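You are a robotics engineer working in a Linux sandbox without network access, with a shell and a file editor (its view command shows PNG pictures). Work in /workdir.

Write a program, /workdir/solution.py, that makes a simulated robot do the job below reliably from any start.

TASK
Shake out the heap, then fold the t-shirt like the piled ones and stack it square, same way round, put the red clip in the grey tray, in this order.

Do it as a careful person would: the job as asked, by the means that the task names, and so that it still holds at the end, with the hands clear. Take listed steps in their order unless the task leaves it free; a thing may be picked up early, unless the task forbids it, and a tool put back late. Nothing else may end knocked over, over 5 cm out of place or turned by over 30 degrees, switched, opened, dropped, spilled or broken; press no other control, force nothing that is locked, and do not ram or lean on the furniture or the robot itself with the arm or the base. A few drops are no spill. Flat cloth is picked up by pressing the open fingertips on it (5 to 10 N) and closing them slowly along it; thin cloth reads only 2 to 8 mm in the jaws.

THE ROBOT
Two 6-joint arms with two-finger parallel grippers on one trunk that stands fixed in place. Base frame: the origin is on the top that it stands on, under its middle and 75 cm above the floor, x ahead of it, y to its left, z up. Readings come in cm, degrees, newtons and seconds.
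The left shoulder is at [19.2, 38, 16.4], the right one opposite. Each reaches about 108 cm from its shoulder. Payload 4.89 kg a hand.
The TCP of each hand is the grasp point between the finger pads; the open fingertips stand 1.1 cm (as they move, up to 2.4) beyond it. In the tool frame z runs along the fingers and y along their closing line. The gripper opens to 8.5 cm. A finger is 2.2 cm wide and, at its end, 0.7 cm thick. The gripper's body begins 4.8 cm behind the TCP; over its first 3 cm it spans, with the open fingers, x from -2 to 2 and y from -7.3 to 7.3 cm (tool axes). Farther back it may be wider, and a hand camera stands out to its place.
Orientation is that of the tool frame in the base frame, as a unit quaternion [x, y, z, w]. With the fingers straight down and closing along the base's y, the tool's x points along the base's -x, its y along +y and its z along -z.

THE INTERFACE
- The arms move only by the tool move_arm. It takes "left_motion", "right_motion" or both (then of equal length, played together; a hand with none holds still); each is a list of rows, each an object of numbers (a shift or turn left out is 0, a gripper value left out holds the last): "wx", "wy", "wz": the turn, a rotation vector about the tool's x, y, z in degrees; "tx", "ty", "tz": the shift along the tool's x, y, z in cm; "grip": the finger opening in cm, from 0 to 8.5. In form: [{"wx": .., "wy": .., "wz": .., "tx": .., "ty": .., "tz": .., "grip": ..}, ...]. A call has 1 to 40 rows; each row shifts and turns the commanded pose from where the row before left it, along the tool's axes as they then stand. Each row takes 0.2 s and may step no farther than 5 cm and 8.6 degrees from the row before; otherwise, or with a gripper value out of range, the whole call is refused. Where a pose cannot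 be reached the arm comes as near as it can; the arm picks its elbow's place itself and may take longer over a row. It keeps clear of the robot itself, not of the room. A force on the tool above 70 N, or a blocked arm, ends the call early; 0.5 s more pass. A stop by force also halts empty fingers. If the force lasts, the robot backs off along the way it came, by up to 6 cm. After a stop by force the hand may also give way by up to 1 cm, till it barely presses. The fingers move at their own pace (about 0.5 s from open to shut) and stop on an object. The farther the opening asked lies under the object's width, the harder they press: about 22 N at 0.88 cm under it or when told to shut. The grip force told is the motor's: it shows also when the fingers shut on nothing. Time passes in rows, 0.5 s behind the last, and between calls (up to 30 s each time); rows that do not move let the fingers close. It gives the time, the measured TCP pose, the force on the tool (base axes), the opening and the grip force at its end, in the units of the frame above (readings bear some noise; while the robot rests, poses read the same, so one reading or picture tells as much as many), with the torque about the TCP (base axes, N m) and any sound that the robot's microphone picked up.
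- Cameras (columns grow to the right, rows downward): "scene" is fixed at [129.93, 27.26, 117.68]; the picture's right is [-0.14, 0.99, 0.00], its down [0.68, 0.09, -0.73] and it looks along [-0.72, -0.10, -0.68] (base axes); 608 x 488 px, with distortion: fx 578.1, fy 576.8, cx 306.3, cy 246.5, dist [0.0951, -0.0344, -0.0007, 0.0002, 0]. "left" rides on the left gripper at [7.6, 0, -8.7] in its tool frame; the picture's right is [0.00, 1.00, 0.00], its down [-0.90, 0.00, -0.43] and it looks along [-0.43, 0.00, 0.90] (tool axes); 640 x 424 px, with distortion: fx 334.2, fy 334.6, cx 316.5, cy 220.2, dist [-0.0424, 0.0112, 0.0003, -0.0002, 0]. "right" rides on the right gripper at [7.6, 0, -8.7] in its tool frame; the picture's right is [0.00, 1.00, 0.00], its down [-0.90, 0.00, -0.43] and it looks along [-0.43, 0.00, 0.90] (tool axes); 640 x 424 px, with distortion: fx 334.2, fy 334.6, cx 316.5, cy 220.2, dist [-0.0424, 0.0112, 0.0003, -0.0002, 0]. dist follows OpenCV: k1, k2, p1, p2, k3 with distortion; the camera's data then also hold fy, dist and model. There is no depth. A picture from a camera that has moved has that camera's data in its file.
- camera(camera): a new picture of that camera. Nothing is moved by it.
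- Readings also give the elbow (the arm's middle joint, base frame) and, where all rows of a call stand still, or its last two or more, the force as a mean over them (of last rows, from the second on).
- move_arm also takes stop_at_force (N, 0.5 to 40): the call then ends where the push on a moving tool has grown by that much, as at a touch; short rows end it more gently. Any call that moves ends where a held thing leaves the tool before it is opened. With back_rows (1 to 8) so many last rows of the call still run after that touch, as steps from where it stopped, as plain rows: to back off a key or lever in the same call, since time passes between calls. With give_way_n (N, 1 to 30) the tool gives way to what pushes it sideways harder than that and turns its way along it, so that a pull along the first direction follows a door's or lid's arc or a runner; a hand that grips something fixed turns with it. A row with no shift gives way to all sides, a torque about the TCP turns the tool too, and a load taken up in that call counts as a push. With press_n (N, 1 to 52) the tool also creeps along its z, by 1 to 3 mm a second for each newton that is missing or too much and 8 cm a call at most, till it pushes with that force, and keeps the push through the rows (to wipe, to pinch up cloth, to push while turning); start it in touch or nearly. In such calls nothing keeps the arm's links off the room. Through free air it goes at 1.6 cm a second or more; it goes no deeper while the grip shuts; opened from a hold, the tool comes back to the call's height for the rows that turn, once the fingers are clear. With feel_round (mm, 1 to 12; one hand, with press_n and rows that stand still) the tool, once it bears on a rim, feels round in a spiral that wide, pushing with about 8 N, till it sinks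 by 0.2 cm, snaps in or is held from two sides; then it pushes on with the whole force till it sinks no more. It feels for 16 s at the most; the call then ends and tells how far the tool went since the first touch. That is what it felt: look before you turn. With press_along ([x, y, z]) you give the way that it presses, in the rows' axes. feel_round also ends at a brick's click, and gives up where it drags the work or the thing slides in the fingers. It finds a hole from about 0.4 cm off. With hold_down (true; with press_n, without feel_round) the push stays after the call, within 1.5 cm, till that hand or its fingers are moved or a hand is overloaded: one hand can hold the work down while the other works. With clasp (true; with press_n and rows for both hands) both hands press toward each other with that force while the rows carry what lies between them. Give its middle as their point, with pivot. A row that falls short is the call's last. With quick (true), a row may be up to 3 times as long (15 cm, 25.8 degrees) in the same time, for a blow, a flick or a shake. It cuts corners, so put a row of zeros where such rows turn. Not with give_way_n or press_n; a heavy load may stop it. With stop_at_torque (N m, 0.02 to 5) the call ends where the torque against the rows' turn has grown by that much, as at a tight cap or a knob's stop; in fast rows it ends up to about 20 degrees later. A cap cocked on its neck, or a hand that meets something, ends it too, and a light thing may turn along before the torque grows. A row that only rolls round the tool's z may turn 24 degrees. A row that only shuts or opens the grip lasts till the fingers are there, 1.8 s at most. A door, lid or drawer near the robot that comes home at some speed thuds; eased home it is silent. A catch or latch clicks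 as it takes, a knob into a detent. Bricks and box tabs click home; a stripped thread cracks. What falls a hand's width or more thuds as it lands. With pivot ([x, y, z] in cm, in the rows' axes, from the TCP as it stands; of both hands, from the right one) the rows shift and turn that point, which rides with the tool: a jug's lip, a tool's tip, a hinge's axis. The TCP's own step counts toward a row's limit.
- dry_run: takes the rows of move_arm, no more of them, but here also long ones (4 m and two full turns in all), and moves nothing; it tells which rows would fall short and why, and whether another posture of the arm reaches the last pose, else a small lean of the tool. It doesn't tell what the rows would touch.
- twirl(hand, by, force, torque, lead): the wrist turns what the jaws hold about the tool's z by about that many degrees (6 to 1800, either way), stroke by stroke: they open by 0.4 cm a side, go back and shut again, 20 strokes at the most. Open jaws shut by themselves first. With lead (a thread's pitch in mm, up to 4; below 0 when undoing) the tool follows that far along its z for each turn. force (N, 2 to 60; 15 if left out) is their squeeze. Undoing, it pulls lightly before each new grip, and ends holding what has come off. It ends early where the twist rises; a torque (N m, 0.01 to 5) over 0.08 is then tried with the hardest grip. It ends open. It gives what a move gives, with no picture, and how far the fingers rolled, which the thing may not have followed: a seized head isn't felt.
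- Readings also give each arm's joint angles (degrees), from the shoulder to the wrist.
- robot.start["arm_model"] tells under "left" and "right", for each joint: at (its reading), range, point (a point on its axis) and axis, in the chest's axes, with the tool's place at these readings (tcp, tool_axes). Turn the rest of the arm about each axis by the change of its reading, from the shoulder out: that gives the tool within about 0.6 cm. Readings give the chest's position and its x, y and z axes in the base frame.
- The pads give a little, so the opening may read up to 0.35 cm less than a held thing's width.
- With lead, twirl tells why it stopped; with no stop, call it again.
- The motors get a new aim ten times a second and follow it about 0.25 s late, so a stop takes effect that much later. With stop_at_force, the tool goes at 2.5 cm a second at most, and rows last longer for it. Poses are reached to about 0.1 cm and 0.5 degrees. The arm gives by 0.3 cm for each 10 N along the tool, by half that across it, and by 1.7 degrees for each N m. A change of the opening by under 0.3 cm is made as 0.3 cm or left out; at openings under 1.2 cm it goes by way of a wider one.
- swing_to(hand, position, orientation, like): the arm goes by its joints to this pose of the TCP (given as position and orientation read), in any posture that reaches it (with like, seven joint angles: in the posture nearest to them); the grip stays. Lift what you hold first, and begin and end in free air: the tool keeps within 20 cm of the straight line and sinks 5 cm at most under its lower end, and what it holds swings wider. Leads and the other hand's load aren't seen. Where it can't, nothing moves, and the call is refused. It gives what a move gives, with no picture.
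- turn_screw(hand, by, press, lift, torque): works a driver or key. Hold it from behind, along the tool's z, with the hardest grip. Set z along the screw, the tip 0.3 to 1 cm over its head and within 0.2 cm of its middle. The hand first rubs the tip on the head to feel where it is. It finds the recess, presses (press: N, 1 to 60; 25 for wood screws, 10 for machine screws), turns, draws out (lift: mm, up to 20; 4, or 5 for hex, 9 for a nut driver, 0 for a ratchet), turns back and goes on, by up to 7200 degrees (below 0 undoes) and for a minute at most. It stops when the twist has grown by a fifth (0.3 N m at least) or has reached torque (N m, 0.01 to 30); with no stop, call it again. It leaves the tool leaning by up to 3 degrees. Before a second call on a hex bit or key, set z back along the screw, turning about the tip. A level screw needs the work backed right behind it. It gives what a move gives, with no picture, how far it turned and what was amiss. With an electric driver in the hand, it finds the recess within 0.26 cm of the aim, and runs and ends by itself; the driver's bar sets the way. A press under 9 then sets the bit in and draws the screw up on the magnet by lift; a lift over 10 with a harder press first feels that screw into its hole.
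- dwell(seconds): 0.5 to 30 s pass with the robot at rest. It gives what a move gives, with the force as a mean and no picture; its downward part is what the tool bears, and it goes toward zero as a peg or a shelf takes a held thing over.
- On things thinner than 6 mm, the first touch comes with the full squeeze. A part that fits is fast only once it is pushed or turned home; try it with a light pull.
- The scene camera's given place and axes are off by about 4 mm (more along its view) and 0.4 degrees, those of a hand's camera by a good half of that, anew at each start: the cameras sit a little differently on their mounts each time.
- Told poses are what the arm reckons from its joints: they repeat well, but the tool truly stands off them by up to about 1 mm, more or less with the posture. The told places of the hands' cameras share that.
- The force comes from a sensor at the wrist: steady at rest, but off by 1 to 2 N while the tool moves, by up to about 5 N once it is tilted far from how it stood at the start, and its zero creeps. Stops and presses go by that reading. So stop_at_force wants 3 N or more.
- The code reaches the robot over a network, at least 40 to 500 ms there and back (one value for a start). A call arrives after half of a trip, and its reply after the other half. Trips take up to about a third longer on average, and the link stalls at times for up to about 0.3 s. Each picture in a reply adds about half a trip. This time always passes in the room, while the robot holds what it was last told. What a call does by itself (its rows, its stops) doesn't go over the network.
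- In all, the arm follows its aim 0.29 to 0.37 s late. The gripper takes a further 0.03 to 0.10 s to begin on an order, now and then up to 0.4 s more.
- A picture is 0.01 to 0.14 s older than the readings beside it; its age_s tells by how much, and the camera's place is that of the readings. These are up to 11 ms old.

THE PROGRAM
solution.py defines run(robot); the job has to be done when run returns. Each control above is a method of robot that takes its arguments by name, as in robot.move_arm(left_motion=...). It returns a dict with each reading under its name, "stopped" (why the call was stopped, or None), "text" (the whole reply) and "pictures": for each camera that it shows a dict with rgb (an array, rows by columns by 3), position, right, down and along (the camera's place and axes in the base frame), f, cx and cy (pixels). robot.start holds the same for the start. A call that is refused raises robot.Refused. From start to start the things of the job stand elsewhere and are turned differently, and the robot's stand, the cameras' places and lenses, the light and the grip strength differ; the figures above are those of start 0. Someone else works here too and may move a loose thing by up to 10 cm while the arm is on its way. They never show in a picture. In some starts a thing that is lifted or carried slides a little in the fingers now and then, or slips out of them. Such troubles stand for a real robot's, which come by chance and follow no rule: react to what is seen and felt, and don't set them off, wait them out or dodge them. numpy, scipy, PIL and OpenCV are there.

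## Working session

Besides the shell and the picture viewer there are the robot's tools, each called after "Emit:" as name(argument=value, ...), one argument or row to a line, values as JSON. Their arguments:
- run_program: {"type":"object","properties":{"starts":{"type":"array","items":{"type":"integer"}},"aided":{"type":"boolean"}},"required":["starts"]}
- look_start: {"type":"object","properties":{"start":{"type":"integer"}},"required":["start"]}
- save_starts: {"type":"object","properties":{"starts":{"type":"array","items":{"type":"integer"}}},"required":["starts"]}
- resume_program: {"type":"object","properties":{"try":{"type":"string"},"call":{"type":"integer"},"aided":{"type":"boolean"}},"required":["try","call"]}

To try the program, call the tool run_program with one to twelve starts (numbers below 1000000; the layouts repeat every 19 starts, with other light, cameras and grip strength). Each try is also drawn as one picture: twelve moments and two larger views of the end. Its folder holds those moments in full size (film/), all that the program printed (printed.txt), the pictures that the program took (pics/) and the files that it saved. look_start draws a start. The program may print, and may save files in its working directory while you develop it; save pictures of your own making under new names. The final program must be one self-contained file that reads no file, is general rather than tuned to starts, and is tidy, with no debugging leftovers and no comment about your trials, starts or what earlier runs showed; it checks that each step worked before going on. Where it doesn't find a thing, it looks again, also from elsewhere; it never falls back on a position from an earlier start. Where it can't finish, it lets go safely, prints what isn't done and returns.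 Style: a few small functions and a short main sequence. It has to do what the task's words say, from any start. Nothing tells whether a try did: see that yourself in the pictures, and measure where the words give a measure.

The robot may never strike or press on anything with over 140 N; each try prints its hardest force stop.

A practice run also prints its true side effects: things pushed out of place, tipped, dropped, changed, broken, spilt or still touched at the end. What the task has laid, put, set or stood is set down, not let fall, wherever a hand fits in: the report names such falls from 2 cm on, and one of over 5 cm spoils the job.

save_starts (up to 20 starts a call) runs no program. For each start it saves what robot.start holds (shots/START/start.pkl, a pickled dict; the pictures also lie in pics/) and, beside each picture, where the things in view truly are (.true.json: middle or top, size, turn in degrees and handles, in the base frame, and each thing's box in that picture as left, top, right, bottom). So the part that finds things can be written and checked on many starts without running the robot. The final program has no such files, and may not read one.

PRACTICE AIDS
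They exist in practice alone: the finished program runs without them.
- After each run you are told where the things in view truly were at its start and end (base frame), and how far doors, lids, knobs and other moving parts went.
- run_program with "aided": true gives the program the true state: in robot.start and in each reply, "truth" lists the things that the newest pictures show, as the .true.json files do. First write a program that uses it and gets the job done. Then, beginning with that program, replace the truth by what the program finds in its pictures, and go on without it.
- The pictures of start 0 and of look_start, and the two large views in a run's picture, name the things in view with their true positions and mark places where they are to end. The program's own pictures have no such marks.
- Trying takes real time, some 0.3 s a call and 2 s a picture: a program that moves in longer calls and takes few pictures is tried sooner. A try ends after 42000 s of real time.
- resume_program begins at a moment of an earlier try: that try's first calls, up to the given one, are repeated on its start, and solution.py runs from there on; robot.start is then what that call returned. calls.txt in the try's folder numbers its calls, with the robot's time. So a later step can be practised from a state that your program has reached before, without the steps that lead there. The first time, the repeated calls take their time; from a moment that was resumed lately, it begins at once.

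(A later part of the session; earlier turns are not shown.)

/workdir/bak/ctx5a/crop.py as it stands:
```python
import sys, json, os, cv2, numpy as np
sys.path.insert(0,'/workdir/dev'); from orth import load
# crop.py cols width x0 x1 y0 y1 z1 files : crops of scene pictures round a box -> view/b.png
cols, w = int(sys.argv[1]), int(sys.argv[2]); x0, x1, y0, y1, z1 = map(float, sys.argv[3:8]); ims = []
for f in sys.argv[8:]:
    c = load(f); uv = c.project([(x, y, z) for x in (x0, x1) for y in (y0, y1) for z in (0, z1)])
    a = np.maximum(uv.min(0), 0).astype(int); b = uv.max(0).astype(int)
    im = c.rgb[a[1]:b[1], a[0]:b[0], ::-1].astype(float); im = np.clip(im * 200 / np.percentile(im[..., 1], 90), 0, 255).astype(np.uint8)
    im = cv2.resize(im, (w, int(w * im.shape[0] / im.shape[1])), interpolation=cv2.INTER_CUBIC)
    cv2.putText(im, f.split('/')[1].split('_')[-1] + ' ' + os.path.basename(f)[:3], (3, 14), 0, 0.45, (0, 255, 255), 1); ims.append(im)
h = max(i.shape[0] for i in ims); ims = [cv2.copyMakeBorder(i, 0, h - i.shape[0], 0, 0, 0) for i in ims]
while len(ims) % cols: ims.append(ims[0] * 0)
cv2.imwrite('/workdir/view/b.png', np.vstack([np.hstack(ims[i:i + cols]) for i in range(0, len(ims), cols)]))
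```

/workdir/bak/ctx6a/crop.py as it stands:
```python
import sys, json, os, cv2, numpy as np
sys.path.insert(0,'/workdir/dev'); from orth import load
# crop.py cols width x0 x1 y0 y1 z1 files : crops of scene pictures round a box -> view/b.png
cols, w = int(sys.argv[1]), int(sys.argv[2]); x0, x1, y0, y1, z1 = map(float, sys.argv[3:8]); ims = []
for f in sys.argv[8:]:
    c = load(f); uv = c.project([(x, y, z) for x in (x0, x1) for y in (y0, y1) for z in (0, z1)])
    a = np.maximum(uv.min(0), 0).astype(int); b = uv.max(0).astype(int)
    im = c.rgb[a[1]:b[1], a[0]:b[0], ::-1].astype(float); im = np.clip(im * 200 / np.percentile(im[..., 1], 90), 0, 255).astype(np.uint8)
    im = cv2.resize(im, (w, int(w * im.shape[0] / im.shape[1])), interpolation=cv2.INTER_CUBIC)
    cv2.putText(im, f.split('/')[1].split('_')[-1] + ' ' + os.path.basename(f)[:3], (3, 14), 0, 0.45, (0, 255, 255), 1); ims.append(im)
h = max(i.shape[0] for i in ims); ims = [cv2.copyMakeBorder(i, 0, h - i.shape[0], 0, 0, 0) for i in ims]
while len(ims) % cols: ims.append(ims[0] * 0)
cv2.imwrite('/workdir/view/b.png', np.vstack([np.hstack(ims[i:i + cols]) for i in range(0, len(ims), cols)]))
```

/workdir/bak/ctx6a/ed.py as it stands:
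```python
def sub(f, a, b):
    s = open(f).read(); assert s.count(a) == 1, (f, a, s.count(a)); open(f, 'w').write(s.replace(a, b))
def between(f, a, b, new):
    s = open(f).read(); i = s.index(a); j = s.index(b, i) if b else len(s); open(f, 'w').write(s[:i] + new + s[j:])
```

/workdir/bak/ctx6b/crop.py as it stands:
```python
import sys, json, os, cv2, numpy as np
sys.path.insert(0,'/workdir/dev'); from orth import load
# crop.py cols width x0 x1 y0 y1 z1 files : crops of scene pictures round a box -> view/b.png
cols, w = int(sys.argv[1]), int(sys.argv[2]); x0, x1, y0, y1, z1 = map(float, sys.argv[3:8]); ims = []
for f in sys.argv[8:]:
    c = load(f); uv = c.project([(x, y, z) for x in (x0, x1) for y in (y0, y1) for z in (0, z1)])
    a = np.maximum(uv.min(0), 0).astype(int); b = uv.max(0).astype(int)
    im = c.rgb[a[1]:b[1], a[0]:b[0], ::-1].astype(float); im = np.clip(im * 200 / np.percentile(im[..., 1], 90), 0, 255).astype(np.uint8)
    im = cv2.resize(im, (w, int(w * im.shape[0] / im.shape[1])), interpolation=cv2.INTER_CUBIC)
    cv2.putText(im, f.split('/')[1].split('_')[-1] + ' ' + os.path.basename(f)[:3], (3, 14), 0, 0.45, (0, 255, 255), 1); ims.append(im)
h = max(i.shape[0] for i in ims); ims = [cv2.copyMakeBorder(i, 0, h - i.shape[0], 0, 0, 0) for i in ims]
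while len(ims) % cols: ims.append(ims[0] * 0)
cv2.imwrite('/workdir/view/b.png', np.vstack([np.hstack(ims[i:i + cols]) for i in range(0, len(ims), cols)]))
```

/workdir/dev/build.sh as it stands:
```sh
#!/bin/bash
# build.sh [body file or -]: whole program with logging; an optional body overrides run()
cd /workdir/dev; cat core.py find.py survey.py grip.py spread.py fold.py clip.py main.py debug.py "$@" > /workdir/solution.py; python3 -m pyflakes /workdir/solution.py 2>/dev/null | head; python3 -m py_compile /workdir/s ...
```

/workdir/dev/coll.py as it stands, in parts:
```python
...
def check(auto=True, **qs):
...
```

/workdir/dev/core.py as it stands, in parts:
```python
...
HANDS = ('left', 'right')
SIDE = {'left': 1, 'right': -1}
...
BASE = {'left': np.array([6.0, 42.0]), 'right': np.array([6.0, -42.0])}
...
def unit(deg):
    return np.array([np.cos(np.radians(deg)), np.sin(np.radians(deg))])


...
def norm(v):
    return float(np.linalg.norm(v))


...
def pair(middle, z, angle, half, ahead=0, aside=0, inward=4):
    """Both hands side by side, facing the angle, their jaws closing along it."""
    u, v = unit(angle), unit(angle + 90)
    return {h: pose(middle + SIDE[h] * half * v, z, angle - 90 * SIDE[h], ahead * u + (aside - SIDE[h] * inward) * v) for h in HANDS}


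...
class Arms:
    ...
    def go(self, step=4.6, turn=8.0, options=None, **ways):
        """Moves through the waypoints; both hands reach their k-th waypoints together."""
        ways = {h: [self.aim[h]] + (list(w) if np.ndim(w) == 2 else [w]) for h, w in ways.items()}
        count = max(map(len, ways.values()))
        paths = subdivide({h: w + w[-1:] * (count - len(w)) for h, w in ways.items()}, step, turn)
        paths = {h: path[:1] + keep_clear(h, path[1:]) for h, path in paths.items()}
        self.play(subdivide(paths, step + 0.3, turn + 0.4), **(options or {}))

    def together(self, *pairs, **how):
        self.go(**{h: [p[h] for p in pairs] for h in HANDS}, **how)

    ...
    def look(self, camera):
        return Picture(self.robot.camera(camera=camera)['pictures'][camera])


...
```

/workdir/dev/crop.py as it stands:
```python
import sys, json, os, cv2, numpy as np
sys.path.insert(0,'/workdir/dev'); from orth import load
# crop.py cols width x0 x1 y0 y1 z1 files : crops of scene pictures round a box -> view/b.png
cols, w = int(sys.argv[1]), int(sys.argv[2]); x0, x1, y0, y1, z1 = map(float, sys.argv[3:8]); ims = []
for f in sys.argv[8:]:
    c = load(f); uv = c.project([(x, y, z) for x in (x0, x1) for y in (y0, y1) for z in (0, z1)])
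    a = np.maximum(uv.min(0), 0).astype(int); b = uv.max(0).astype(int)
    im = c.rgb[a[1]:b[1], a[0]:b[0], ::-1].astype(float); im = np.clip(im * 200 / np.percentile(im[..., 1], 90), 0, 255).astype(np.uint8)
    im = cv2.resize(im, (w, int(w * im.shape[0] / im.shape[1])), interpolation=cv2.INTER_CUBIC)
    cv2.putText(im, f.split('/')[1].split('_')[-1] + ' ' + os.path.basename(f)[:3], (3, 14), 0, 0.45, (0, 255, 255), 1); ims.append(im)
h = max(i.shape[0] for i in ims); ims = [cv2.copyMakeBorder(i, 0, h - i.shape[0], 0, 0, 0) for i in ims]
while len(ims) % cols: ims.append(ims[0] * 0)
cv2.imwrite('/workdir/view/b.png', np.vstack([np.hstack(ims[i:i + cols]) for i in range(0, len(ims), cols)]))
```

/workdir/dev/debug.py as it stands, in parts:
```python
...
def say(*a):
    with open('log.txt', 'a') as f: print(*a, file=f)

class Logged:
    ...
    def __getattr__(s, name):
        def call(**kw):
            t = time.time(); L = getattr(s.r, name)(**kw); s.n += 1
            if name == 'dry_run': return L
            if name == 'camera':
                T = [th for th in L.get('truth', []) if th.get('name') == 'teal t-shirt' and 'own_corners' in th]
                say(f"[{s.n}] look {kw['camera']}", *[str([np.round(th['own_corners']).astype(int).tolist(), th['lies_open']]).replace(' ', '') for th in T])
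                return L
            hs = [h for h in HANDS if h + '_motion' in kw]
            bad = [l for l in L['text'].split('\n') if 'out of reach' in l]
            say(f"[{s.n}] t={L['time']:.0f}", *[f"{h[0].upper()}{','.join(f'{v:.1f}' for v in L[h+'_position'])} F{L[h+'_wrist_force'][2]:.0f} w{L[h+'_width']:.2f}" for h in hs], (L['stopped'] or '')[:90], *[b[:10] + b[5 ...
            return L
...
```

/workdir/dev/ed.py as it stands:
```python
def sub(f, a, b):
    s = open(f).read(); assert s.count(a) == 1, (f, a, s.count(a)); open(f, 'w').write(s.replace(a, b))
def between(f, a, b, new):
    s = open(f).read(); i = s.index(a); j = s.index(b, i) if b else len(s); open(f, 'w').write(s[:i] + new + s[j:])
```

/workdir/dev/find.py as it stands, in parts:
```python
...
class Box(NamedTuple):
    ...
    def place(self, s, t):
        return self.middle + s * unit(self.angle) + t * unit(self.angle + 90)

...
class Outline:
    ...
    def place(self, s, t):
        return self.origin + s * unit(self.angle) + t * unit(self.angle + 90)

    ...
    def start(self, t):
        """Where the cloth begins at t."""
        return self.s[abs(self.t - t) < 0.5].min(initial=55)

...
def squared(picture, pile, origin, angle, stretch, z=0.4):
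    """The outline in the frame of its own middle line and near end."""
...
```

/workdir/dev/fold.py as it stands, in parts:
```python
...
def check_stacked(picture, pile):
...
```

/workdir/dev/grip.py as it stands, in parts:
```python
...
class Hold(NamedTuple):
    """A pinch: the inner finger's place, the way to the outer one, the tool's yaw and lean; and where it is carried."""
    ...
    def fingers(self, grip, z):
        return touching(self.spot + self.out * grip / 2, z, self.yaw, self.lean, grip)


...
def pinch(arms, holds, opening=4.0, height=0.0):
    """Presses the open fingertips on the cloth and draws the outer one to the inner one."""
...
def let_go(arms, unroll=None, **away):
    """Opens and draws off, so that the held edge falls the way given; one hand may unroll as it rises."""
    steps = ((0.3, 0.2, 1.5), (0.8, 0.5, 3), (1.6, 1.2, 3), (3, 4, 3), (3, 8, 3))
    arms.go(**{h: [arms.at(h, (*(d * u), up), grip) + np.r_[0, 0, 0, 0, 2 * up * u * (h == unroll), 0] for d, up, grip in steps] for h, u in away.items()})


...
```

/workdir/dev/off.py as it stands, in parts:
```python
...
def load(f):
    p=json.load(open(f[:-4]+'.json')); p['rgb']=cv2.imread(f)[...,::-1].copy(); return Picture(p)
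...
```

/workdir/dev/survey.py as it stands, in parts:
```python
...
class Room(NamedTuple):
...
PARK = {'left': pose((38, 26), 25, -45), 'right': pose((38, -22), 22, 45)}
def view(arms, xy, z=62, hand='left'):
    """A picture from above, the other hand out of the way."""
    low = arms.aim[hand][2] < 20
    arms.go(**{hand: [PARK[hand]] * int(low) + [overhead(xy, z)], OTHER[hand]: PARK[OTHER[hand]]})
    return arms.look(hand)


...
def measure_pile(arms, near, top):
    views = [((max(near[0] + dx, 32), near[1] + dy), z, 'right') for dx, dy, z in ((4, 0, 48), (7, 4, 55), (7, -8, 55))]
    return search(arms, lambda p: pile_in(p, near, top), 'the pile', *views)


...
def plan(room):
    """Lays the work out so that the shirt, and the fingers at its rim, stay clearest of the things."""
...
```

```bash
cd /workdir/dev; cat > b3.py <<'E'
def run(robot):
    arms = Arms(Logged(robot))
    room = plan(Room(50.6, Box(np.array([33.5, -28.4]), 2.4, 21.6, 17.6, 4.7), []))
    bundle = squared(arms.look('left'), room.pile, (31, 9), -1.6, (2, 12), 1.2)
    crease = 22.0
    pile = measure_pile(arms, room.pile.middle, room.pile.top)
    u, v = unit(bundle.angle), unit(bundle.angle + 90)
    holds = {h: Hold(bundle.place(bundle.start(SIDE[h] * 6.2) + 3.2, SIDE[h] * 6.2), -u, bundle.angle - 90 * SIDE[h], 12 * u - SIDE[h] * 4 * v) for h in HANDS}
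    arms.together(pair(bundle.place(4, 0), 22, bundle.angle, 12), {h: k.fingers(5.5, 9) for h, k in holds.items()})
    pinch(arms, holds, 5.5); arms.look('scene')
    arms.together(*(pair(bundle.place(s, 0), z, bundle.angle, 6.2, ahead) for s, z, ahead in ((5, 8, 6), (12, 22, -10), (12, 31, -25))))
    arms.look('scene')
    def at(d, up, ahead, aside):
        return pair(pile.place(d - pile.length / 2, 0.4), pile.top + up, pile.angle, 6.2, ahead, aside)
    hem, lean = crease - 4.6, np.clip(1.5 * (pile.middle[1] + 23), -10, -3)
    arms.together(at(8, 26, -42, lean), at(-2.3, 26, -48, lean)); arms.look('scene')
    arms.together(at(-2.3, hem, -48, lean)); arms.look('scene')
    arms.together(at(3, hem - 0.4, -45, lean / 2), step=3.5); arms.look('scene')
    arms.together(at(10, 11, -42, 0), step=3.5); arms.look('scene')
    arms.together(at(16, 5, -40, 0), at(pile.length - 2.1, 1.3, -40, 0), step=3.5); arms.look('scene')
    let_go(arms, **{h: unit(pile.angle) for h in HANDS})
    arms.go(left=PARK['left']); arms.look('scene')
    check_stacked(view(arms, (max(pile.middle[0] + 4, 32), pile.middle[1]), 48, 'right'), pile)
E
./build.sh b3.py
```

```text
(no output)
```

Emit:
resume_program(
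  try="040_start73",
  call=101,
  aided=true,
)

```text
start 73: the program ran to its end; ended at 259 s after 25 calls; force stops 0; side effects: none; picture: runs/041_start73/film.png
truly, at the start (base frame, cm): teal t-shirt middle [26.9, 10.1, 3.7], its own corners (two of the hem, then the upper outer ends) [[18.9, 10.1, 0.2], [26.3, 11.3, 0.1], [31.8, 0.7, 0.1], [21.5, 18.3, 0.1]], the middle of its top edge [35.2, 8.8, 0.5], 19% lying open; red clip middle [36.9, 51.6, 1.5], turned -24.0 degrees; grey tray top [26.9, 43.7, 1.0], turned -94.0 degrees; returns board middle [30.5, 45.0, 0.3], turned 90.0 degrees; clip tray middle [26.9, 43.7, 2.0], turned -94.0 degrees; washcloth middle [17.0, 59.8, 2.2], its own corners [[18.1, 64.6, 0.3], [10.9, 55.8, 0.3], [20.4, 57.7, 3.9], [26.3, 66.8, 0.3]], 28% lying open; folded teal t-shirt middle [33.3, -28.4, 3.7], turned 92.0 degrees; folded teal t-shirt middle [33.3, -27.7, 1.6], turned 90.0 degrees; stock board middle [34.0, -27.9, 0.3], turned 91.0 degrees
truly, at the end (base frame, cm): teal t-shirt middle [34.8, -27.7, 6.0], its own corners (two of the hem, then the upper outer ends) [[24.2, -32.1, 5.8], [22.8, -24.3, 6.3], [33.3, -29.5, 5.8], [28.8, -30.2, 5.8]], the middle of its top edge [24.8, -26.8, 5.9], 26% lying open; red clip middle [36.9, 51.6, 1.5], turned -24.0 degrees; grey tray top [26.9, 43.7, 1.0], turned -94.0 degrees; clip tray middle [26.9, 43.7, 2.0], turned -94.0 degrees; folded teal t-shirt middle [33.3, -28.4, 3.7], turned 92.0 degrees; returns board middle [30.5, 45.0, 0.3], turned 90.0 degrees; folded teal t-shirt middle [33.3, -27.7, 1.6], turned 90.0 degrees; stock board middle [34.0, -27.9, 0.3], turned 91.0 degrees; right drawer of the table middle [30.2, 34.0, -9.5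], slid to 0.0 (shut 0.0, open 31.0)
truly, parts that move: left drawer of the table slides from 0 (shut) to 310 (open) mm: 0 at the start, 0 to 0 on the way, 0 at the end; right drawer of the table slides from 0 (shut) to 310 (open) mm: 0 at the start, 0 to 0 on the way, 0 at the end; brown mailer left front ear turns from 90 (shut) to 0 (open) degrees: -0 at the start, -0 to -0 on the way, -0 at the end; brown mailer front wall turns from 90 (shut) to 0 (open) degrees: 0 at the start, 0 to 0 on the way, 0 at the end; brown mailer right front ear turns from 90 (shut) to 0 (open) degrees: -0 at the start, -0 to -0 on the way, -0 at the end
```

```bash
cd /workdir; cat runs/041_start73/log.txt | cut -c1-150 | grep -v "t=" ; ls runs/041_start73/pics/*.png | tr '\n' ' '; S=($(ls runs/041_start73/pics/*scene.png)); n=${#S[@]}; python3 dev/crop.py 4 380 16 50 -42 -14 30 ${S[@]: -6}
```

```text
[1] look left [[[52,8,-2],[54,11,-3],[43,7,3],[47,6,1]],0.25]
[3] look right [[[52,8,-2],[54,11,-3],[43,7,3],[47,6,1]],0.25]
pile ends 0.061 0.023
[8] look scene [[[52,8,-2],[53,11,-4],[44,7,3],[48,6,1]],0.21]
[10] look scene [[[46,6,13],[47,13,11],[47,7,22],[45,6,18]],0.08]
[12] look scene [[[21,-33,12],[20,-25,11],[22,-30,21],[20,-31,18]],0.08]
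[14] look scene [[[19,-32,3],[19,-25,2],[22,-30,13],[19,-31,9]],0.08]
[16] look scene [[[21,-32,4],[19,-25,3],[26,-30,12],[23,-31,9]],0.1]
[18] look scene [[[21,-32,4],[19,-25,4],[29,-30,7],[25,-30,6]],0.19]
[20] look scene [[[24,-32,6],[23,-24,6],[33,-30,6],[29,-30,6]],0.25]
[23] look scene [[[24,-32,6],[23,-24,6],[33,-30,6],[29,-30,6]],0.26]
[25] look right [[[24,-32,6],[23,-24,6],[33,-30,6],[29,-30,6]],0.26]
beyond [-0.2  0.5  0.4  1.9]
runs/041_start73/pics/130_left.png runs/041_start73/pics/131_left.png runs/041_start73/pics/133_right.png runs/041_start73/pics/139_scene.png runs/041_start73/pics/141_scene.png runs/041_start73/pics/143_scene.png runs/041_start73/pics/145_scene.png runs/041_start73/pics/147_scene.png runs/041_start73/pics/149_scene.png runs/041_start73/pics/151_scene.png runs/041_start73/pics/154_scene.png runs/041_start73/pics/156_right.png 
```

View /workdir/view/b.png

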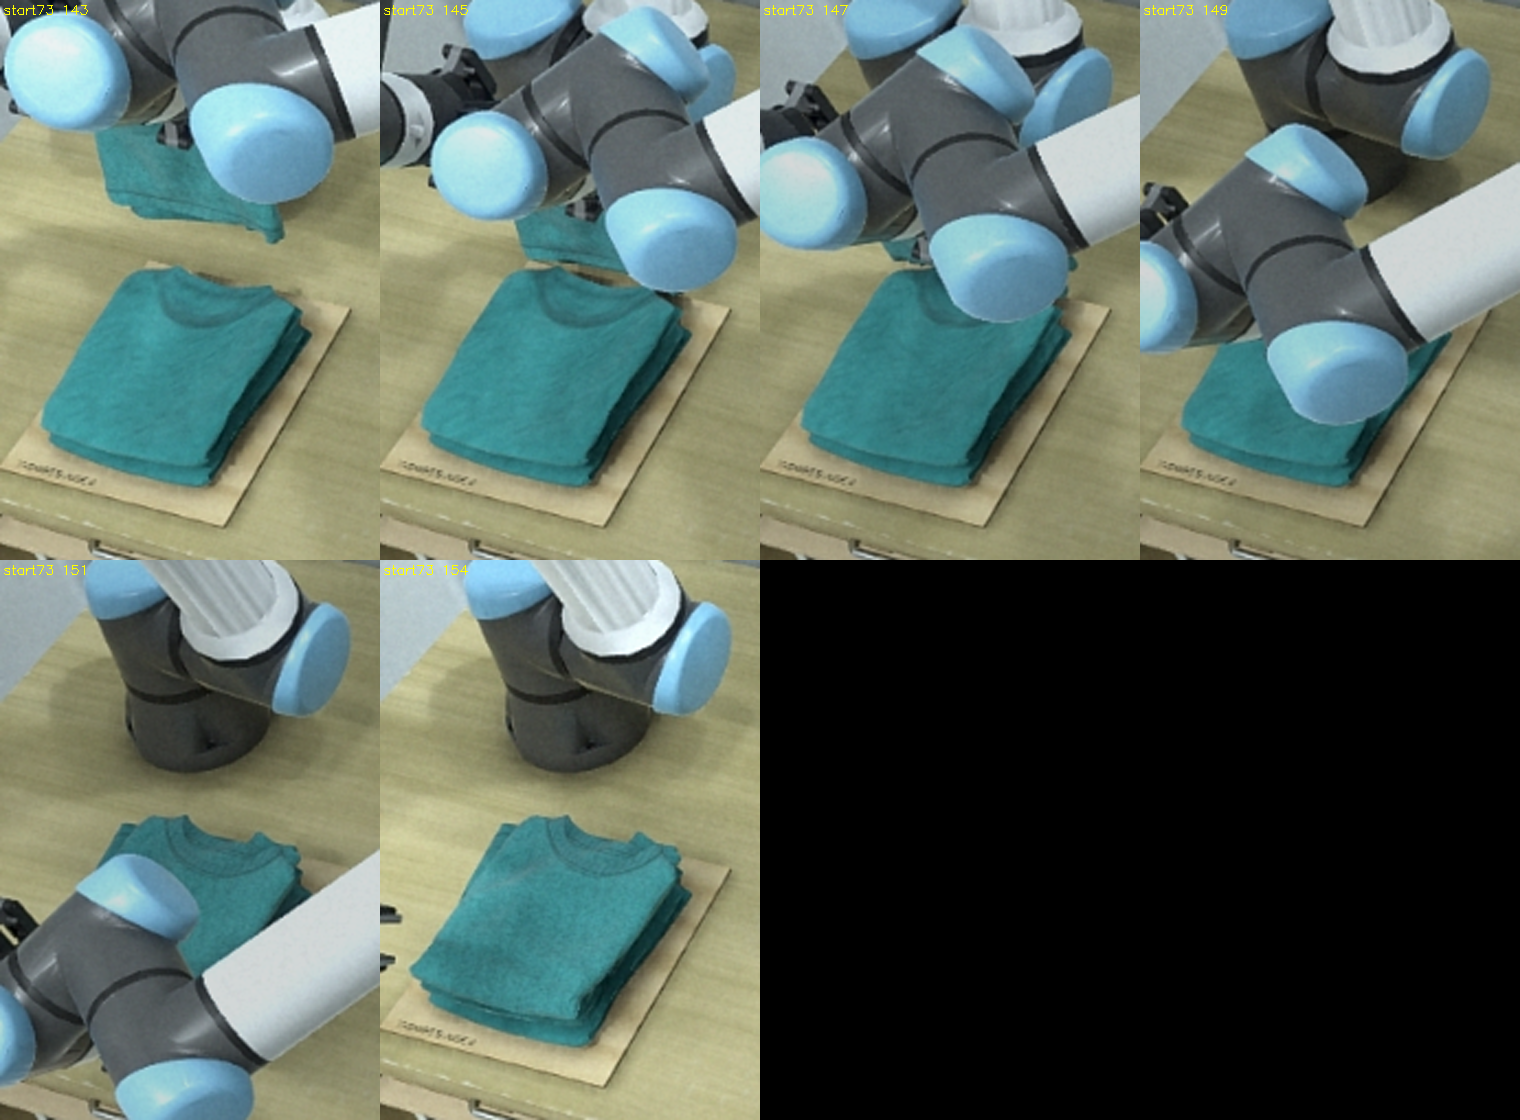

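```bash
cd /workdir; python3 - <<'E'
import json,glob
f=glob.glob('shots/0/pics/*scene.true.json')+glob.glob('shots/0/*scene.true.json')
T=json.load(open(f[0]))
T=T if isinstance(T,list) else T.get('things',T)
for t in T:
    if 'shirt' in t['name']: print(t)
E
```

```text
{'name': 'teal t-shirt', 'centre': [26.9, 10.1, 3.7], 'corners': [[19.1, 7.9, 0.8], [32.2, -0.5, 0.6], [31.4, 18.5, 0.4], [19.9, 20.5, 0.5]], 'top_z': 12.4, 'own_corners': [[18.9, 10.1, 0.2], [26.3, 11.3, 0.1], [31.8, 0.7, 0.1], [21.5, 18.3, 0.1]], 'lies_open': 0.19, 'neck': [35.2, 8.8, 0.5], 'box': [252, 260, 336, 324]}
{'name': 'folded teal t-shirt', 'centre': [31.0, -25.0, 3.7], 'size': [18.9, 22.9, 2.1], 'yaw': 88.0, 'tilt': 0, 'foot_top_z': [2.7, 4.8], 'box': [115, 259, 204, 325]}
{'name': 'folded teal t-shirt', 'centre': [31.2, -24.0, 1.6], 'size': [18.9, 22.9, 2.1], 'yaw': 86.0, 'tilt': 0, 'foot_top_z': [0.4, 2.8], 'box': [118, 275, 207, 333]}
```

```bash
cd /workdir/dev; python3 - <<'E'
from ed import *
sub('debug.py', "str([np.round(th['own_corners']).astype(int).tolist(), th['lies_open']])", "str([np.round(th['own_corners']).astype(int).tolist(), th['lies_open'], th['neck']])")
E
cat > b3.py <<'E'
def run(robot):
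    arms = Arms(Logged(robot))
    room = plan(Room(50.6, Box(np.array([33.5, -28.4]), 2.4, 21.6, 17.6, 4.7), []))
    bundle = squared(arms.look('left'), room.pile, (31, 9), -1.6, (2, 12), 1.2)
    say('bundle', bundle.origin, bundle.angle, [bundle.start(t) for t in (-6.2, 0, 6.2)])
    crease = 22.0
    pile = room.pile
    u, v = unit(bundle.angle), unit(bundle.angle + 90)
    W, D, O = 6.2, 4.5, 7
    holds = {h: Hold(bundle.place(bundle.start(SIDE[h] * W) + D, SIDE[h] * W), -u, bundle.angle - 90 * SIDE[h], 12 * u - SIDE[h] * 4 * v) for h in HANDS}
    arms.together(pair(bundle.place(4, 0), 22, bundle.angle, 12), {h: k.fingers(O, 9) for h, k in holds.items()})
    pinch(arms, holds, O); arms.look('scene')
    arms.together(*(pair(bundle.place(s, 0), z, bundle.angle, W, ahead) for s, z, ahead in ((5, 8, 6), (12, 22, -10), (12, 31, -25))))
    arms.look('scene')
    def at(d, up, ahead, aside):
        return pair(pile.place(d - pile.length / 2, 0), pile.top + up, pile.angle, W, ahead, aside)
    hem, lean = crease - 4.6, np.clip(1.5 * (pile.middle[1] + 23), -10, -3)
    arms.together(at(8, 26, -42, lean), at(-2.3, 26, -48, lean), at(-2.3, hem, -48, lean)); arms.look('scene')
    arms.together(at(3, hem - 0.4, -45, lean / 2), at(10, 11, -42, 0), at(16, 5, -40, 0), at(pile.length - 2.1, 1.3, -40, 0), step=3.5); arms.look('scene')
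    let_go(arms, **{h: unit(pile.angle) for h in HANDS})
    arms.go(left=PARK['left'])
    check_stacked(view(arms, (max(pile.middle[0] + 4, 32), pile.middle[1]), 48, 'right'), pile)
E
./build.sh b3.py
```

```text
(no output)
```

Emit:
resume_program(
  try="040_start73",
  call=101,
  aided=true,
)

```text
start 73: the program ran to its end; ended at 255 s after 16 calls; force stops 0; side effects: none; picture: runs/042_start73/film.png
truly, at the start (base frame, cm): teal t-shirt middle [26.9, 10.1, 3.7], its own corners (two of the hem, then the upper outer ends) [[18.9, 10.1, 0.2], [26.3, 11.3, 0.1], [31.8, 0.7, 0.1], [21.5, 18.3, 0.1]], the middle of its top edge [35.2, 8.8, 0.5], 19% lying open; red clip middle [36.9, 51.6, 1.5], turned -24.0 degrees; grey tray top [26.9, 43.7, 1.0], turned -94.0 degrees; returns board middle [30.5, 45.0, 0.3], turned 90.0 degrees; clip tray middle [26.9, 43.7, 2.0], turned -94.0 degrees; washcloth middle [17.0, 59.8, 2.2], its own corners [[18.1, 64.6, 0.3], [10.9, 55.8, 0.3], [20.4, 57.7, 3.9], [26.3, 66.8, 0.3]], 28% lying open; folded teal t-shirt middle [33.3, -28.4, 3.7], turned 92.0 degrees; folded teal t-shirt middle [33.3, -27.7, 1.6], turned 90.0 degrees; stock board middle [34.0, -27.9, 0.3], turned 91.0 degrees
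truly, at the end (base frame, cm): teal t-shirt middle [36.0, -28.2, 6.1], its own corners (two of the hem, then the upper outer ends) [[25.4, -32.7, 6.2], [24.0, -25.3, 6.2], [34.9, -30.8, 5.6], [30.7, -30.9, 6.4]], the middle of its top edge [26.1, -27.4, 6.0], 26% lying open; red clip middle [36.9, 51.6, 1.5], turned -24.0 degrees; grey tray top [26.9, 43.7, 1.0], turned -94.0 degrees; clip tray middle [26.9, 43.7, 2.0], turned -94.0 degrees; folded teal t-shirt middle [33.3, -28.4, 3.7], turned 92.0 degrees; returns board middle [30.5, 45.0, 0.3], turned 90.0 degrees; folded teal t-shirt middle [33.3, -27.7, 1.6], turned 90.0 degrees; stock board middle [34.0, -27.9, 0.3], turned 91.0 degrees; right drawer of the table middle [30.2, 34.0, -9.5], slid to 0.0 (shut 0.0, open 31.0)
truly, parts that move: left drawer of the table slides from 0 (shut) to 310 (open) mm: 0 at the start, 0 to 0 on the way, 0 at the end; right drawer of the table slides from 0 (shut) to 310 (open) mm: 0 at the start, 0 to 0 on the way, 0 at the end; brown mailer front wall turns from 90 (shut) to 0 (open) degrees: 0 at the start, 0 to 0 on the way, 0 at the end; brown mailer left front ear turns from 90 (shut) to 0 (open) degrees: -0 at the start, -0 to -0 on the way, -0 at the end; brown mailer right front ear turns from 90 (shut) to 0 (open) degrees: -0 at the start, -0 to -0 on the way, -0 at the end
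```

```bash
cd /workdir; cat runs/042_start73/log.txt | cut -c1-150; S=($(ls runs/042_start73/pics/*scene.png)); python3 dev/crop.py 3 420 30 58 -4 22 34 ${S[@]:0:2} runs/041_start73/pics/141_scene.png
```

```text
[1] look left [[[52,8,-2],[54,11,-3],[43,7,3],[47,6,1]],0.25,[51.3,8.1,-1.2]]
bundle [33.59759022  8.87742323] -1.6 [np.float64(-0.20000000000004192), np.float64(-4.263256414560601e-14), np.float64(0.39999999999995595)]
[2] t=228 L34.8,15.2,11.6 F1 w7.03 R33.7,2.5,11.7 F0 w7.00 
[3] t=229 L34.8,15.2,7.6 F1 w7.03 R33.7,2.5,7.7 F-0 w7.00 
[4] t=230 L34.8,15.2,2.7 F1 w7.03 R33.8,2.5,2.8 F-0 w7.00 
[5] t=233 L38.3,15.0,2.9 F12 w0.96 R37.2,2.5,3.0 F11 w0.79 
[6] look scene [[[53,6,-2],[54,10,-4],[44,7,3],[48,6,1]],0.21,[52.0,7.4,-1.5]]
[7] t=236 L46.9,14.8,33.2 F0 w0.82 R46.5,2.1,33.3 F0 w0.76 
[8] look scene [[[46,6,14],[46,12,12],[47,6,24],[45,6,19]],0.08,[43.4,9.5,14.7]]
[9] t=240 L22.0,-22.3,23.7 F2 w0.79 R22.4,-34.9,23.8 F2 w0.73 
[10] look scene [[[21,-33,4],[20,-26,3],[22,-32,15],[20,-31,10]],0.08,[17.0,-28.0,6.3]]
[11] t=243 L43.6,-21.7,7.9 F4 w0.82 R44.0,-34.3,7.9 F4 w0.76 
[12] look scene [[[26,-33,6],[24,-25,6],[35,-31,6],[31,-31,6]],0.24,[26.2,-27.5,6.1]]
[13] t=245 L46.6,-21.5,16.0 F2 w3.00 R47.0,-34.1,16.0 F1 w3.04 
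[14] t=249 L38.1,25.9,27.5 F-0 w3.00 
[15] t=254 L38.1,25.9,27.5 F-0 w3.00 R40.5,-28.4,36.8 F1 w8.51 
[16] look right [[[25,-33,6],[24,-25,6],[35,-31,6],[31,-31,6]],0.26,[26.1,-27.4,6.0]]
beyond [-0.4  1.3  0.6  0.4]
```

View /workdir/view/b.png

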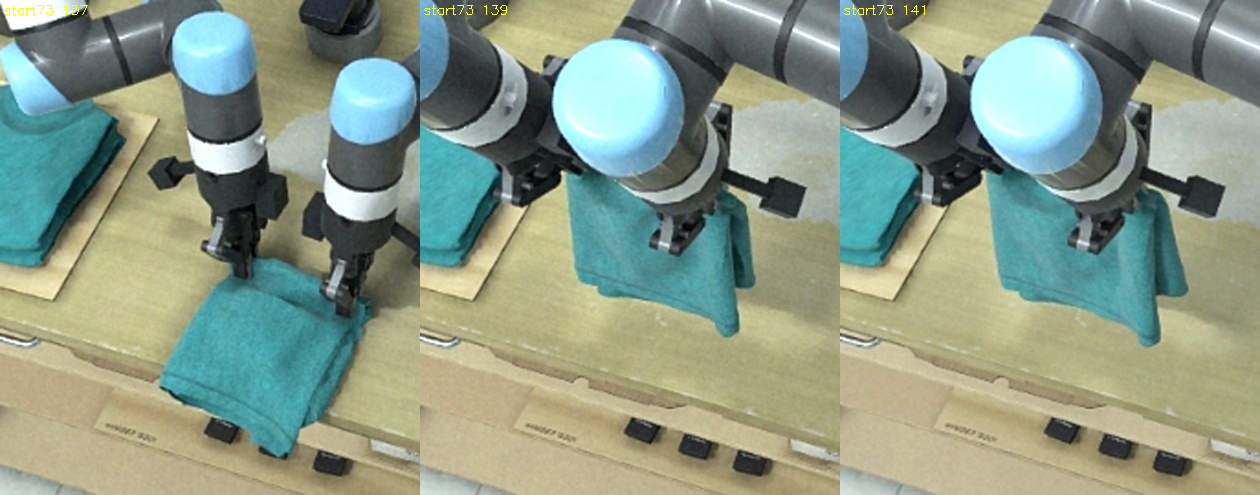

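```bash
cd /workdir/dev; sed -i 's/W, D, O = 6.2, 4.5, 7/W, D, O = 6.2, 5.6, 8/; s/at(16, 5, -40, 0), at(pile.length - 2.1, 1.3, -40, 0)/at(14.5, 5, -40, 0), at(pile.length - 4.0, 1.3, -40, 0)/; s/hem, lean = crease - 4.6/hem, lean = crease - 6.4/; s/at(10, 11, -42, 0)/at(9, 10, -42, 0)/' b3.py; ./build.sh b3.py
```

```text
(no output)
```

Emit:
resume_program(
  try="040_start73",
  call=101,
  aided=true,
)

```text
start 73: the program ran to its end; ended at 255 s after 16 calls; force stops 0; side effects: none; picture: runs/043_start73/film.png
truly, at the start (base frame, cm): teal t-shirt middle [26.9, 10.1, 3.7], its own corners (two of the hem, then the upper outer ends) [[18.9, 10.1, 0.2], [26.3, 11.3, 0.1], [31.8, 0.7, 0.1], [21.5, 18.3, 0.1]], the middle of its top edge [35.2, 8.8, 0.5], 19% lying open; red clip middle [36.9, 51.6, 1.5], turned -24.0 degrees; grey tray top [26.9, 43.7, 1.0], turned -94.0 degrees; returns board middle [30.5, 45.0, 0.3], turned 90.0 degrees; clip tray middle [26.9, 43.7, 2.0], turned -94.0 degrees; washcloth middle [17.0, 59.8, 2.2], its own corners [[18.1, 64.6, 0.3], [10.9, 55.8, 0.3], [20.4, 57.7, 3.9], [26.3, 66.8, 0.3]], 28% lying open; folded teal t-shirt middle [33.3, -28.4, 3.7], turned 92.0 degrees; folded teal t-shirt middle [33.3, -27.7, 1.6], turned 90.0 degrees; stock board middle [34.0, -27.9, 0.3], turned 91.0 degrees
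truly, at the end (base frame, cm): teal t-shirt middle [35.4, -28.2, 6.1], its own corners (two of the hem, then the upper outer ends) [[24.5, -31.4, 5.6], [23.3, -24.0, 6.2], [34.3, -30.1, 5.9], [30.0, -31.7, 6.2]], the middle of its top edge [25.7, -27.6, 5.9], 25% lying open; red clip middle [36.9, 51.6, 1.5], turned -24.0 degrees; grey tray top [26.9, 43.7, 1.0], turned -94.0 degrees; clip tray middle [26.9, 43.7, 2.0], turned -94.0 degrees; folded teal t-shirt middle [33.3, -28.4, 3.7], turned 92.0 degrees; returns board middle [30.5, 45.0, 0.3], turned 90.0 degrees; folded teal t-shirt middle [33.3, -27.7, 1.6], turned 90.0 degrees; stock board middle [34.0, -27.9, 0.3], turned 91.0 degrees; right drawer of the table middle [30.2, 34.0, -9.5], slid to 0.0 (shut 0.0, open 31.0)
truly, parts that move: left drawer of the table slides from 0 (shut) to 310 (open) mm: 0 at the start, 0 to 0 on the way, 0 at the end; right drawer of the table slides from 0 (shut) to 310 (open) mm: 0 at the start, 0 to 0 on the way, 0 at the end; brown mailer front wall turns from 90 (shut) to 0 (open) degrees: 0 at the start, 0 to 0 on the way, 0 at the end; brown mailer left front ear turns from 90 (shut) to 0 (open) degrees: -0 at the start, -0 to -0 on the way, -0 at the end; brown mailer right front ear turns from 90 (shut) to 0 (open) degrees: -0 at the start, -0 to -0 on the way, -0 at the end
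```

```bash
cd /workdir; cat runs/043_start73/log.txt | cut -c1-150 | tail -12; python3 dev/orth.py 4 19 49 -43 -14 0.085 5.5 runs/040_start73/pics/$(ls runs/040_start73/pics | grep right.png | tail -1) $(for r in 041 042 043; do ls runs/${r}_start73/pics/*right.png | tail -1; done); ls -t view | head -2
```

```text
[6] look scene [[[53,7,-2],[54,11,-4],[44,7,3],[48,6,1]],0.2,[52.1,8.1,-1.8]]
[7] t=236 L46.8,14.8,33.2 F0 w0.92 R46.5,2.1,33.3 F0 w0.92 
[8] look scene [[[47,7,15],[47,13,13],[48,6,25],[45,6,20]],0.07,[44.3,9.2,15.8]]
[9] t=240 L22.1,-22.3,21.9 F2 w0.89 R22.4,-34.9,21.9 F2 w0.89 
[10] look scene [[[20,-32,3],[19,-25,2],[22,-31,13],[20,-32,9]],0.08,[17.0,-28.7,5.5]]
[11] t=243 L41.8,-21.8,8.0 F4 w0.92 R42.1,-34.3,7.9 F6 w0.92 
[12] look scene [[[24,-32,6],[23,-24,6],[34,-30,6],[30,-32,6]],0.23,[25.6,-27.9,6.2]]
[13] t=245 L44.8,-21.7,15.9 F2 w2.97 R45.1,-34.2,15.9 F1 w2.97 
[14] t=249 L38.2,25.8,27.4 F0 w2.97 
[15] t=254 L38.1,25.9,27.4 F0 w2.97 R40.6,-28.4,36.9 F0 w8.51 
[16] look right [[[24,-31,6],[23,-24,6],[34,-30,6],[30,-32,6]],0.25,[25.7,-27.6,5.9]]
beyond [-0.5  0.8 -0.   1.1]
a.png
b.png
```

View /workdir/view/a.png

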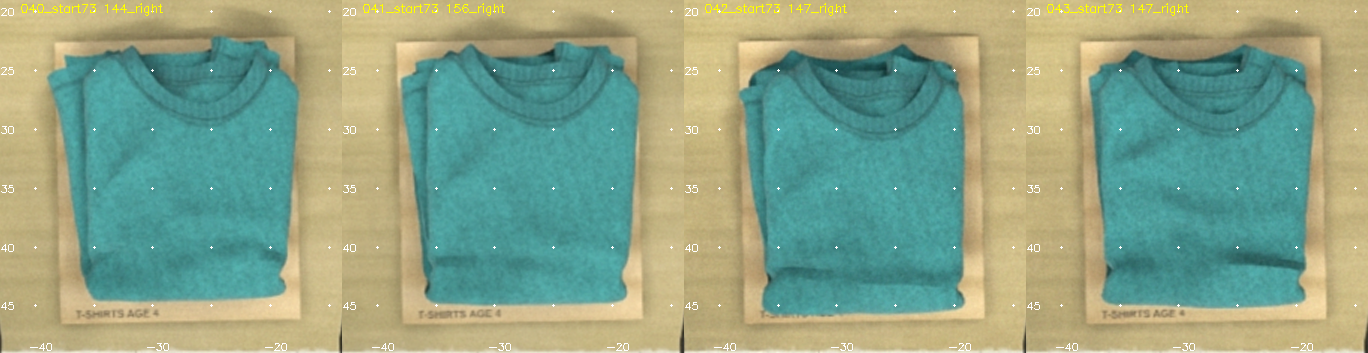

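```bash
cd /workdir/dev; cat layouts.py | head -30; cat > t10.py <<'E'
exec(open('sim.py').read())
import pickle
piles=[]
for f in sorted(glob.glob('../shots/*/pics/*scene.true.json')+glob.glob('../shots/*/*scene.true.json')):
    T=json.load(open(f)); T=T if isinstance(T,list) else T.get('things',T)
    p=max((t for t in T if t['name'].startswith('folded teal')),key=lambda t:t['centre'][2],default=None)
    if p: piles.append((p['centre'][0],p['centre'][1],p['yaw']-90,int(f.split('/')[2])))
seen=set()
for x,y,ang,n in sorted(piles,key=lambda p:p[1]):
    if n%19 in seen: continue
    seen.add(n%19)
    pile=Box(np.array([x,y*1.]),ang,21.8,17.8,4.6); out=[]
    for d,ahead,aside in ((-2.3,-48,-3),(-2.3,-48,-10),(-2.3,-48,-20),(-2.3,-56,-10),(-1,-48,-10),(-1,-48,-20)):
        g=min(coll.check(True,**pair(pile.place(d-10.9,0),pile.top+up,pile.angle,6.2,ahead,aside)) for up in (26,21,16.5))
        out.append(f'{g[0]:.1f}'+('' if g[0]>4 else g[1].split()[0]))
    print(n%19,x,y,round(ang),*out)
E
python3 t10.py; grep -B3 -A1 "TROUBLE an arm" ../runs/040_start67/log.txt | cut -c1-330
```

```text
import json, glob, numpy as np, cv2
S=3.0; tiles=[]
for s in range(19):
    things={}
    for f in glob.glob(f'shots/{s}/pics/*.true.json'):
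        for t in json.load(open(f))['things']:
            things[(t['name'], tuple(t.get('centre', t.get('top'))))]=t
    im=np.full((int(75*S),int(140*S),3),255,np.uint8)
    P=lambda x,y:(int((y+55)*S),int((x+15)*S))
    for g in range(-50,90,10): cv2.line(im,P(-15,g),P(60,g),(230,230,230) if g else (180,180,180),1)
    for g in range(0,60,10): cv2.line(im,P(g,-55),P(g,85),(230,230,230),1)
    for c,r in (((6,42),7.5),((6,-42),7.5),((0,0),5)): cv2.circle(im,P(*c),int(r*S),(80,80,80),-1)
    out=[]
    for (n,c),t in sorted(things.items(), key=lambda e:e[0][1][2]):
        col={'red clip':(0,0,255),'folded teal t-shirt':(140,140,0),'clip tray':(100,100,100),'teal t-shirt':(0,160,0),'washcloth':(200,100,255)}.get(n,(0,140,200))
        if 'corners' in t: pts=[P(*p[:2]) for p in t['corners']]
        elif 'centre' in t and 'size' in t:
            a=np.radians(t.get('yaw',0)); u=np.array([np.cos(a),np.sin(a)]); v=np.array([-u[1],u[0]])
            pts=[P(*(np.array(c[:2])+i*u*t['size'][0]/2+j*v*t['size'][1]/2)) for i,j in ((1,1),(1,-1),(-1,-1),(-1,1))]
        else: continue
        cv2.polylines(im,[np.array(pts)],True,col,2)
    cv2.putText(im,str(s),(3,18),0,0.7,(0,0,0),2); cv2.rectangle(im,(0,0),(im.shape[1]-1,im.shape[0]-1),(0,0,0),1)
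    tiles.append(im)
tiles.append(tiles[0]*0)
cv2.imwrite('view/a.png',np.vstack([np.hstack(tiles[i:i+4]) for i in range(0,20,4)]))
5 28.8 -29.5 -4 2.0r.fing-shoulder 2.8r.fing-shoulder 3.8r.fing-shoulder 2.9r.fing-shoulder 4.0r.fing-shoulder 5.0
16 33.3 -28.4 2 5.9 5.9 5.5 5.8 5.9 5.5
12 30.7 -27.5 18 4.1 5.0 5.5 5.3 5.9 5.5
1 32.1 -26.7 -6 5.1 5.9 5.5 5.8 5.9 5.5
0 31.0 -25.0 -2 5.1 5.9 5.5 5.8 5.9 5.5
2 28.3 -23.0 -11 2.3r.fing-shoulder 3.6r.fing-shoulder 5.2 3.4r.fing-shoulder 4.5 5.5
4 26.3 -20.9 13 4.7 5.6 5.5 5.7 5.9 5.5
3 26.1 -19.7 7 4.2 5.3 5.5 5.3 5.9 5.5
13 32.6 -18.6 6 5.9 5.9 5.5 5.8 5.9 5.5
7 30.1 -18.5 -10 5.9 5.9 5.5 5.8 5.9 5.5
17 29.0 -17.1 -28 5.9 5.9 5.5 5.8 5.9 5.5
14 27.7 -15.3 -26 5.2 5.9 5.5 5.8 5.9 5.5
[105] t=225 L35.6,16.5,2.9 F9 w0.78 R35.2,3.8,3.0 F14 w0.78 
[106] t=227 L45.6,16.6,33.4 F-0 w0.68 R45.7,3.8,33.2 F0 w0.65 
[107] t=231 L15.7,-24.3,24.4 F4 w0.68 R16.6,-37.0,23.3 F0 w0.65  left hand n: row 15 (row 15: the arm would meet the other arm; short by 1.1 cm and 0.0 degrees)
TROUBLE an arm fell short
[108] t=232 L15.7,-24.3,24.4 F4 w0.68 R16.6,-37.0,23.3 F1 w0.65 
```

```bash
cd /workdir/dev; cat > t10.py <<'E'
exec(open('sim.py').read())
import re
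piles={}
for f in glob.glob('../runs/0[34][0-9]_start*/log.txt'):
    r=[l for l in open(f) if l.startswith('room')]
    if r: v=list(map(float,re.findall(r'-?\d+\.?\d*',r[0]))); piles[int(f.split('start')[1].split('/')[0])%19]=v[1:4]
for n,(x,y,ang) in sorted(piles.items(),key=lambda p:p[1][1]):
    pile=Box(np.array([x,y*1.]),ang,21.8,17.8,4.6); out=[]
    r=norm(pile.place(-13.2,0)-BASE['right']); tight=np.clip((27-r)/13,0,1)
    for d,ahead,aside in ((-2.3,-48,np.clip(1.5*(y+23),-10,-3)),(-2.3+tight,-48,-3-15*tight),(-2.3+tight,-48-5*tight,-3-15*tight),(-2.3+1.5*tight,-48-5*tight,-3-17*tight)):
        g=min(coll.check(True,**pair(pile.place(d-10.9,0),pile.top+up,pile.angle,6.2,ahead,aside)) for up in (26,21,16.2))
        out.append(f'{g[0]:.1f}'+('' if g[0]>4.5 else g[1].split()[0]))
    print(n,x,y,round(ang),round(r),*out, coll.check(True,**pair(pile.place(10.9-2.9,0),pile.top+1.3,pile.angle,6.2,-40,0))[1].split('  ')[1].split()[3])
E
python3 t10.py
```

```text
10 27.8 -30.5 5 13 1.4l.fing-r.shoulder 3.5l.fing-r.shoulder 3.5l.fing-r.shoulder 4.3l.fing-r.shoulder D=69
15 30.4 -30.3 2 16 4.0l.fing-r.shoulder 5.7 5.7 5.6 D=72
6 30.6 -30.2 -6 17 3.9r.fing-shoulder 5.0 5.0 5.5 D=76
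18 30.8 -29.8 16 15 3.8l.fing-r.shoulder 5.7 5.6 5.6 D=65
5 28.6 -29.2 -3 17 2.5r.fing-shoulder 3.9r.fing-shoulder 3.9r.fing-shoulder 4.4r.fing-shoulder D=72
16 33.5 -28.4 2 19 5.9 5.8 5.8 5.8 D=72
12 30.7 -27.4 19 16 4.5l.fing-r.shoulder 5.7 5.7 5.6 D=62
9 30.2 -26.9 14 16 4.5l.fing-r.shoulder 5.7 5.7 5.7 D=63
1 32.5 -26.9 -6 21 5.7 5.9 5.9 5.9 D=75
0 31.3 -24.8 -2 21 5.4 5.9 5.9 5.9 D=70
2 28.4 -23.0 -11 24 2.2r.fing-shoulder 3.1r.fing-shoulder 3.1r.fing-shoulder 3.3r.fing-shoulder D=71
4 26.6 -21.0 14 19 4.9 5.8 5.8 5.8 D=57
11 30.2 -20.2 2 24 5.9 5.9 5.9 5.9 D=64
3 26.5 -19.3 7 22 4.7 5.9 5.9 5.9 D=59
7 30.3 -18.4 -9 28 5.9 5.9 5.9 5.9 D=68
8 28.5 -18.3 -18 30 5.9 5.9 5.9 5.9 D=70
13 32.7 -18.1 7 26 5.9 5.9 5.9 5.9 D=63
17 29.6 -17.1 -28 33 5.9 5.9 5.9 5.9 D=74
14 28.2 -14.9 -26 34 5.6 5.6 5.6 5.6 D=70
```

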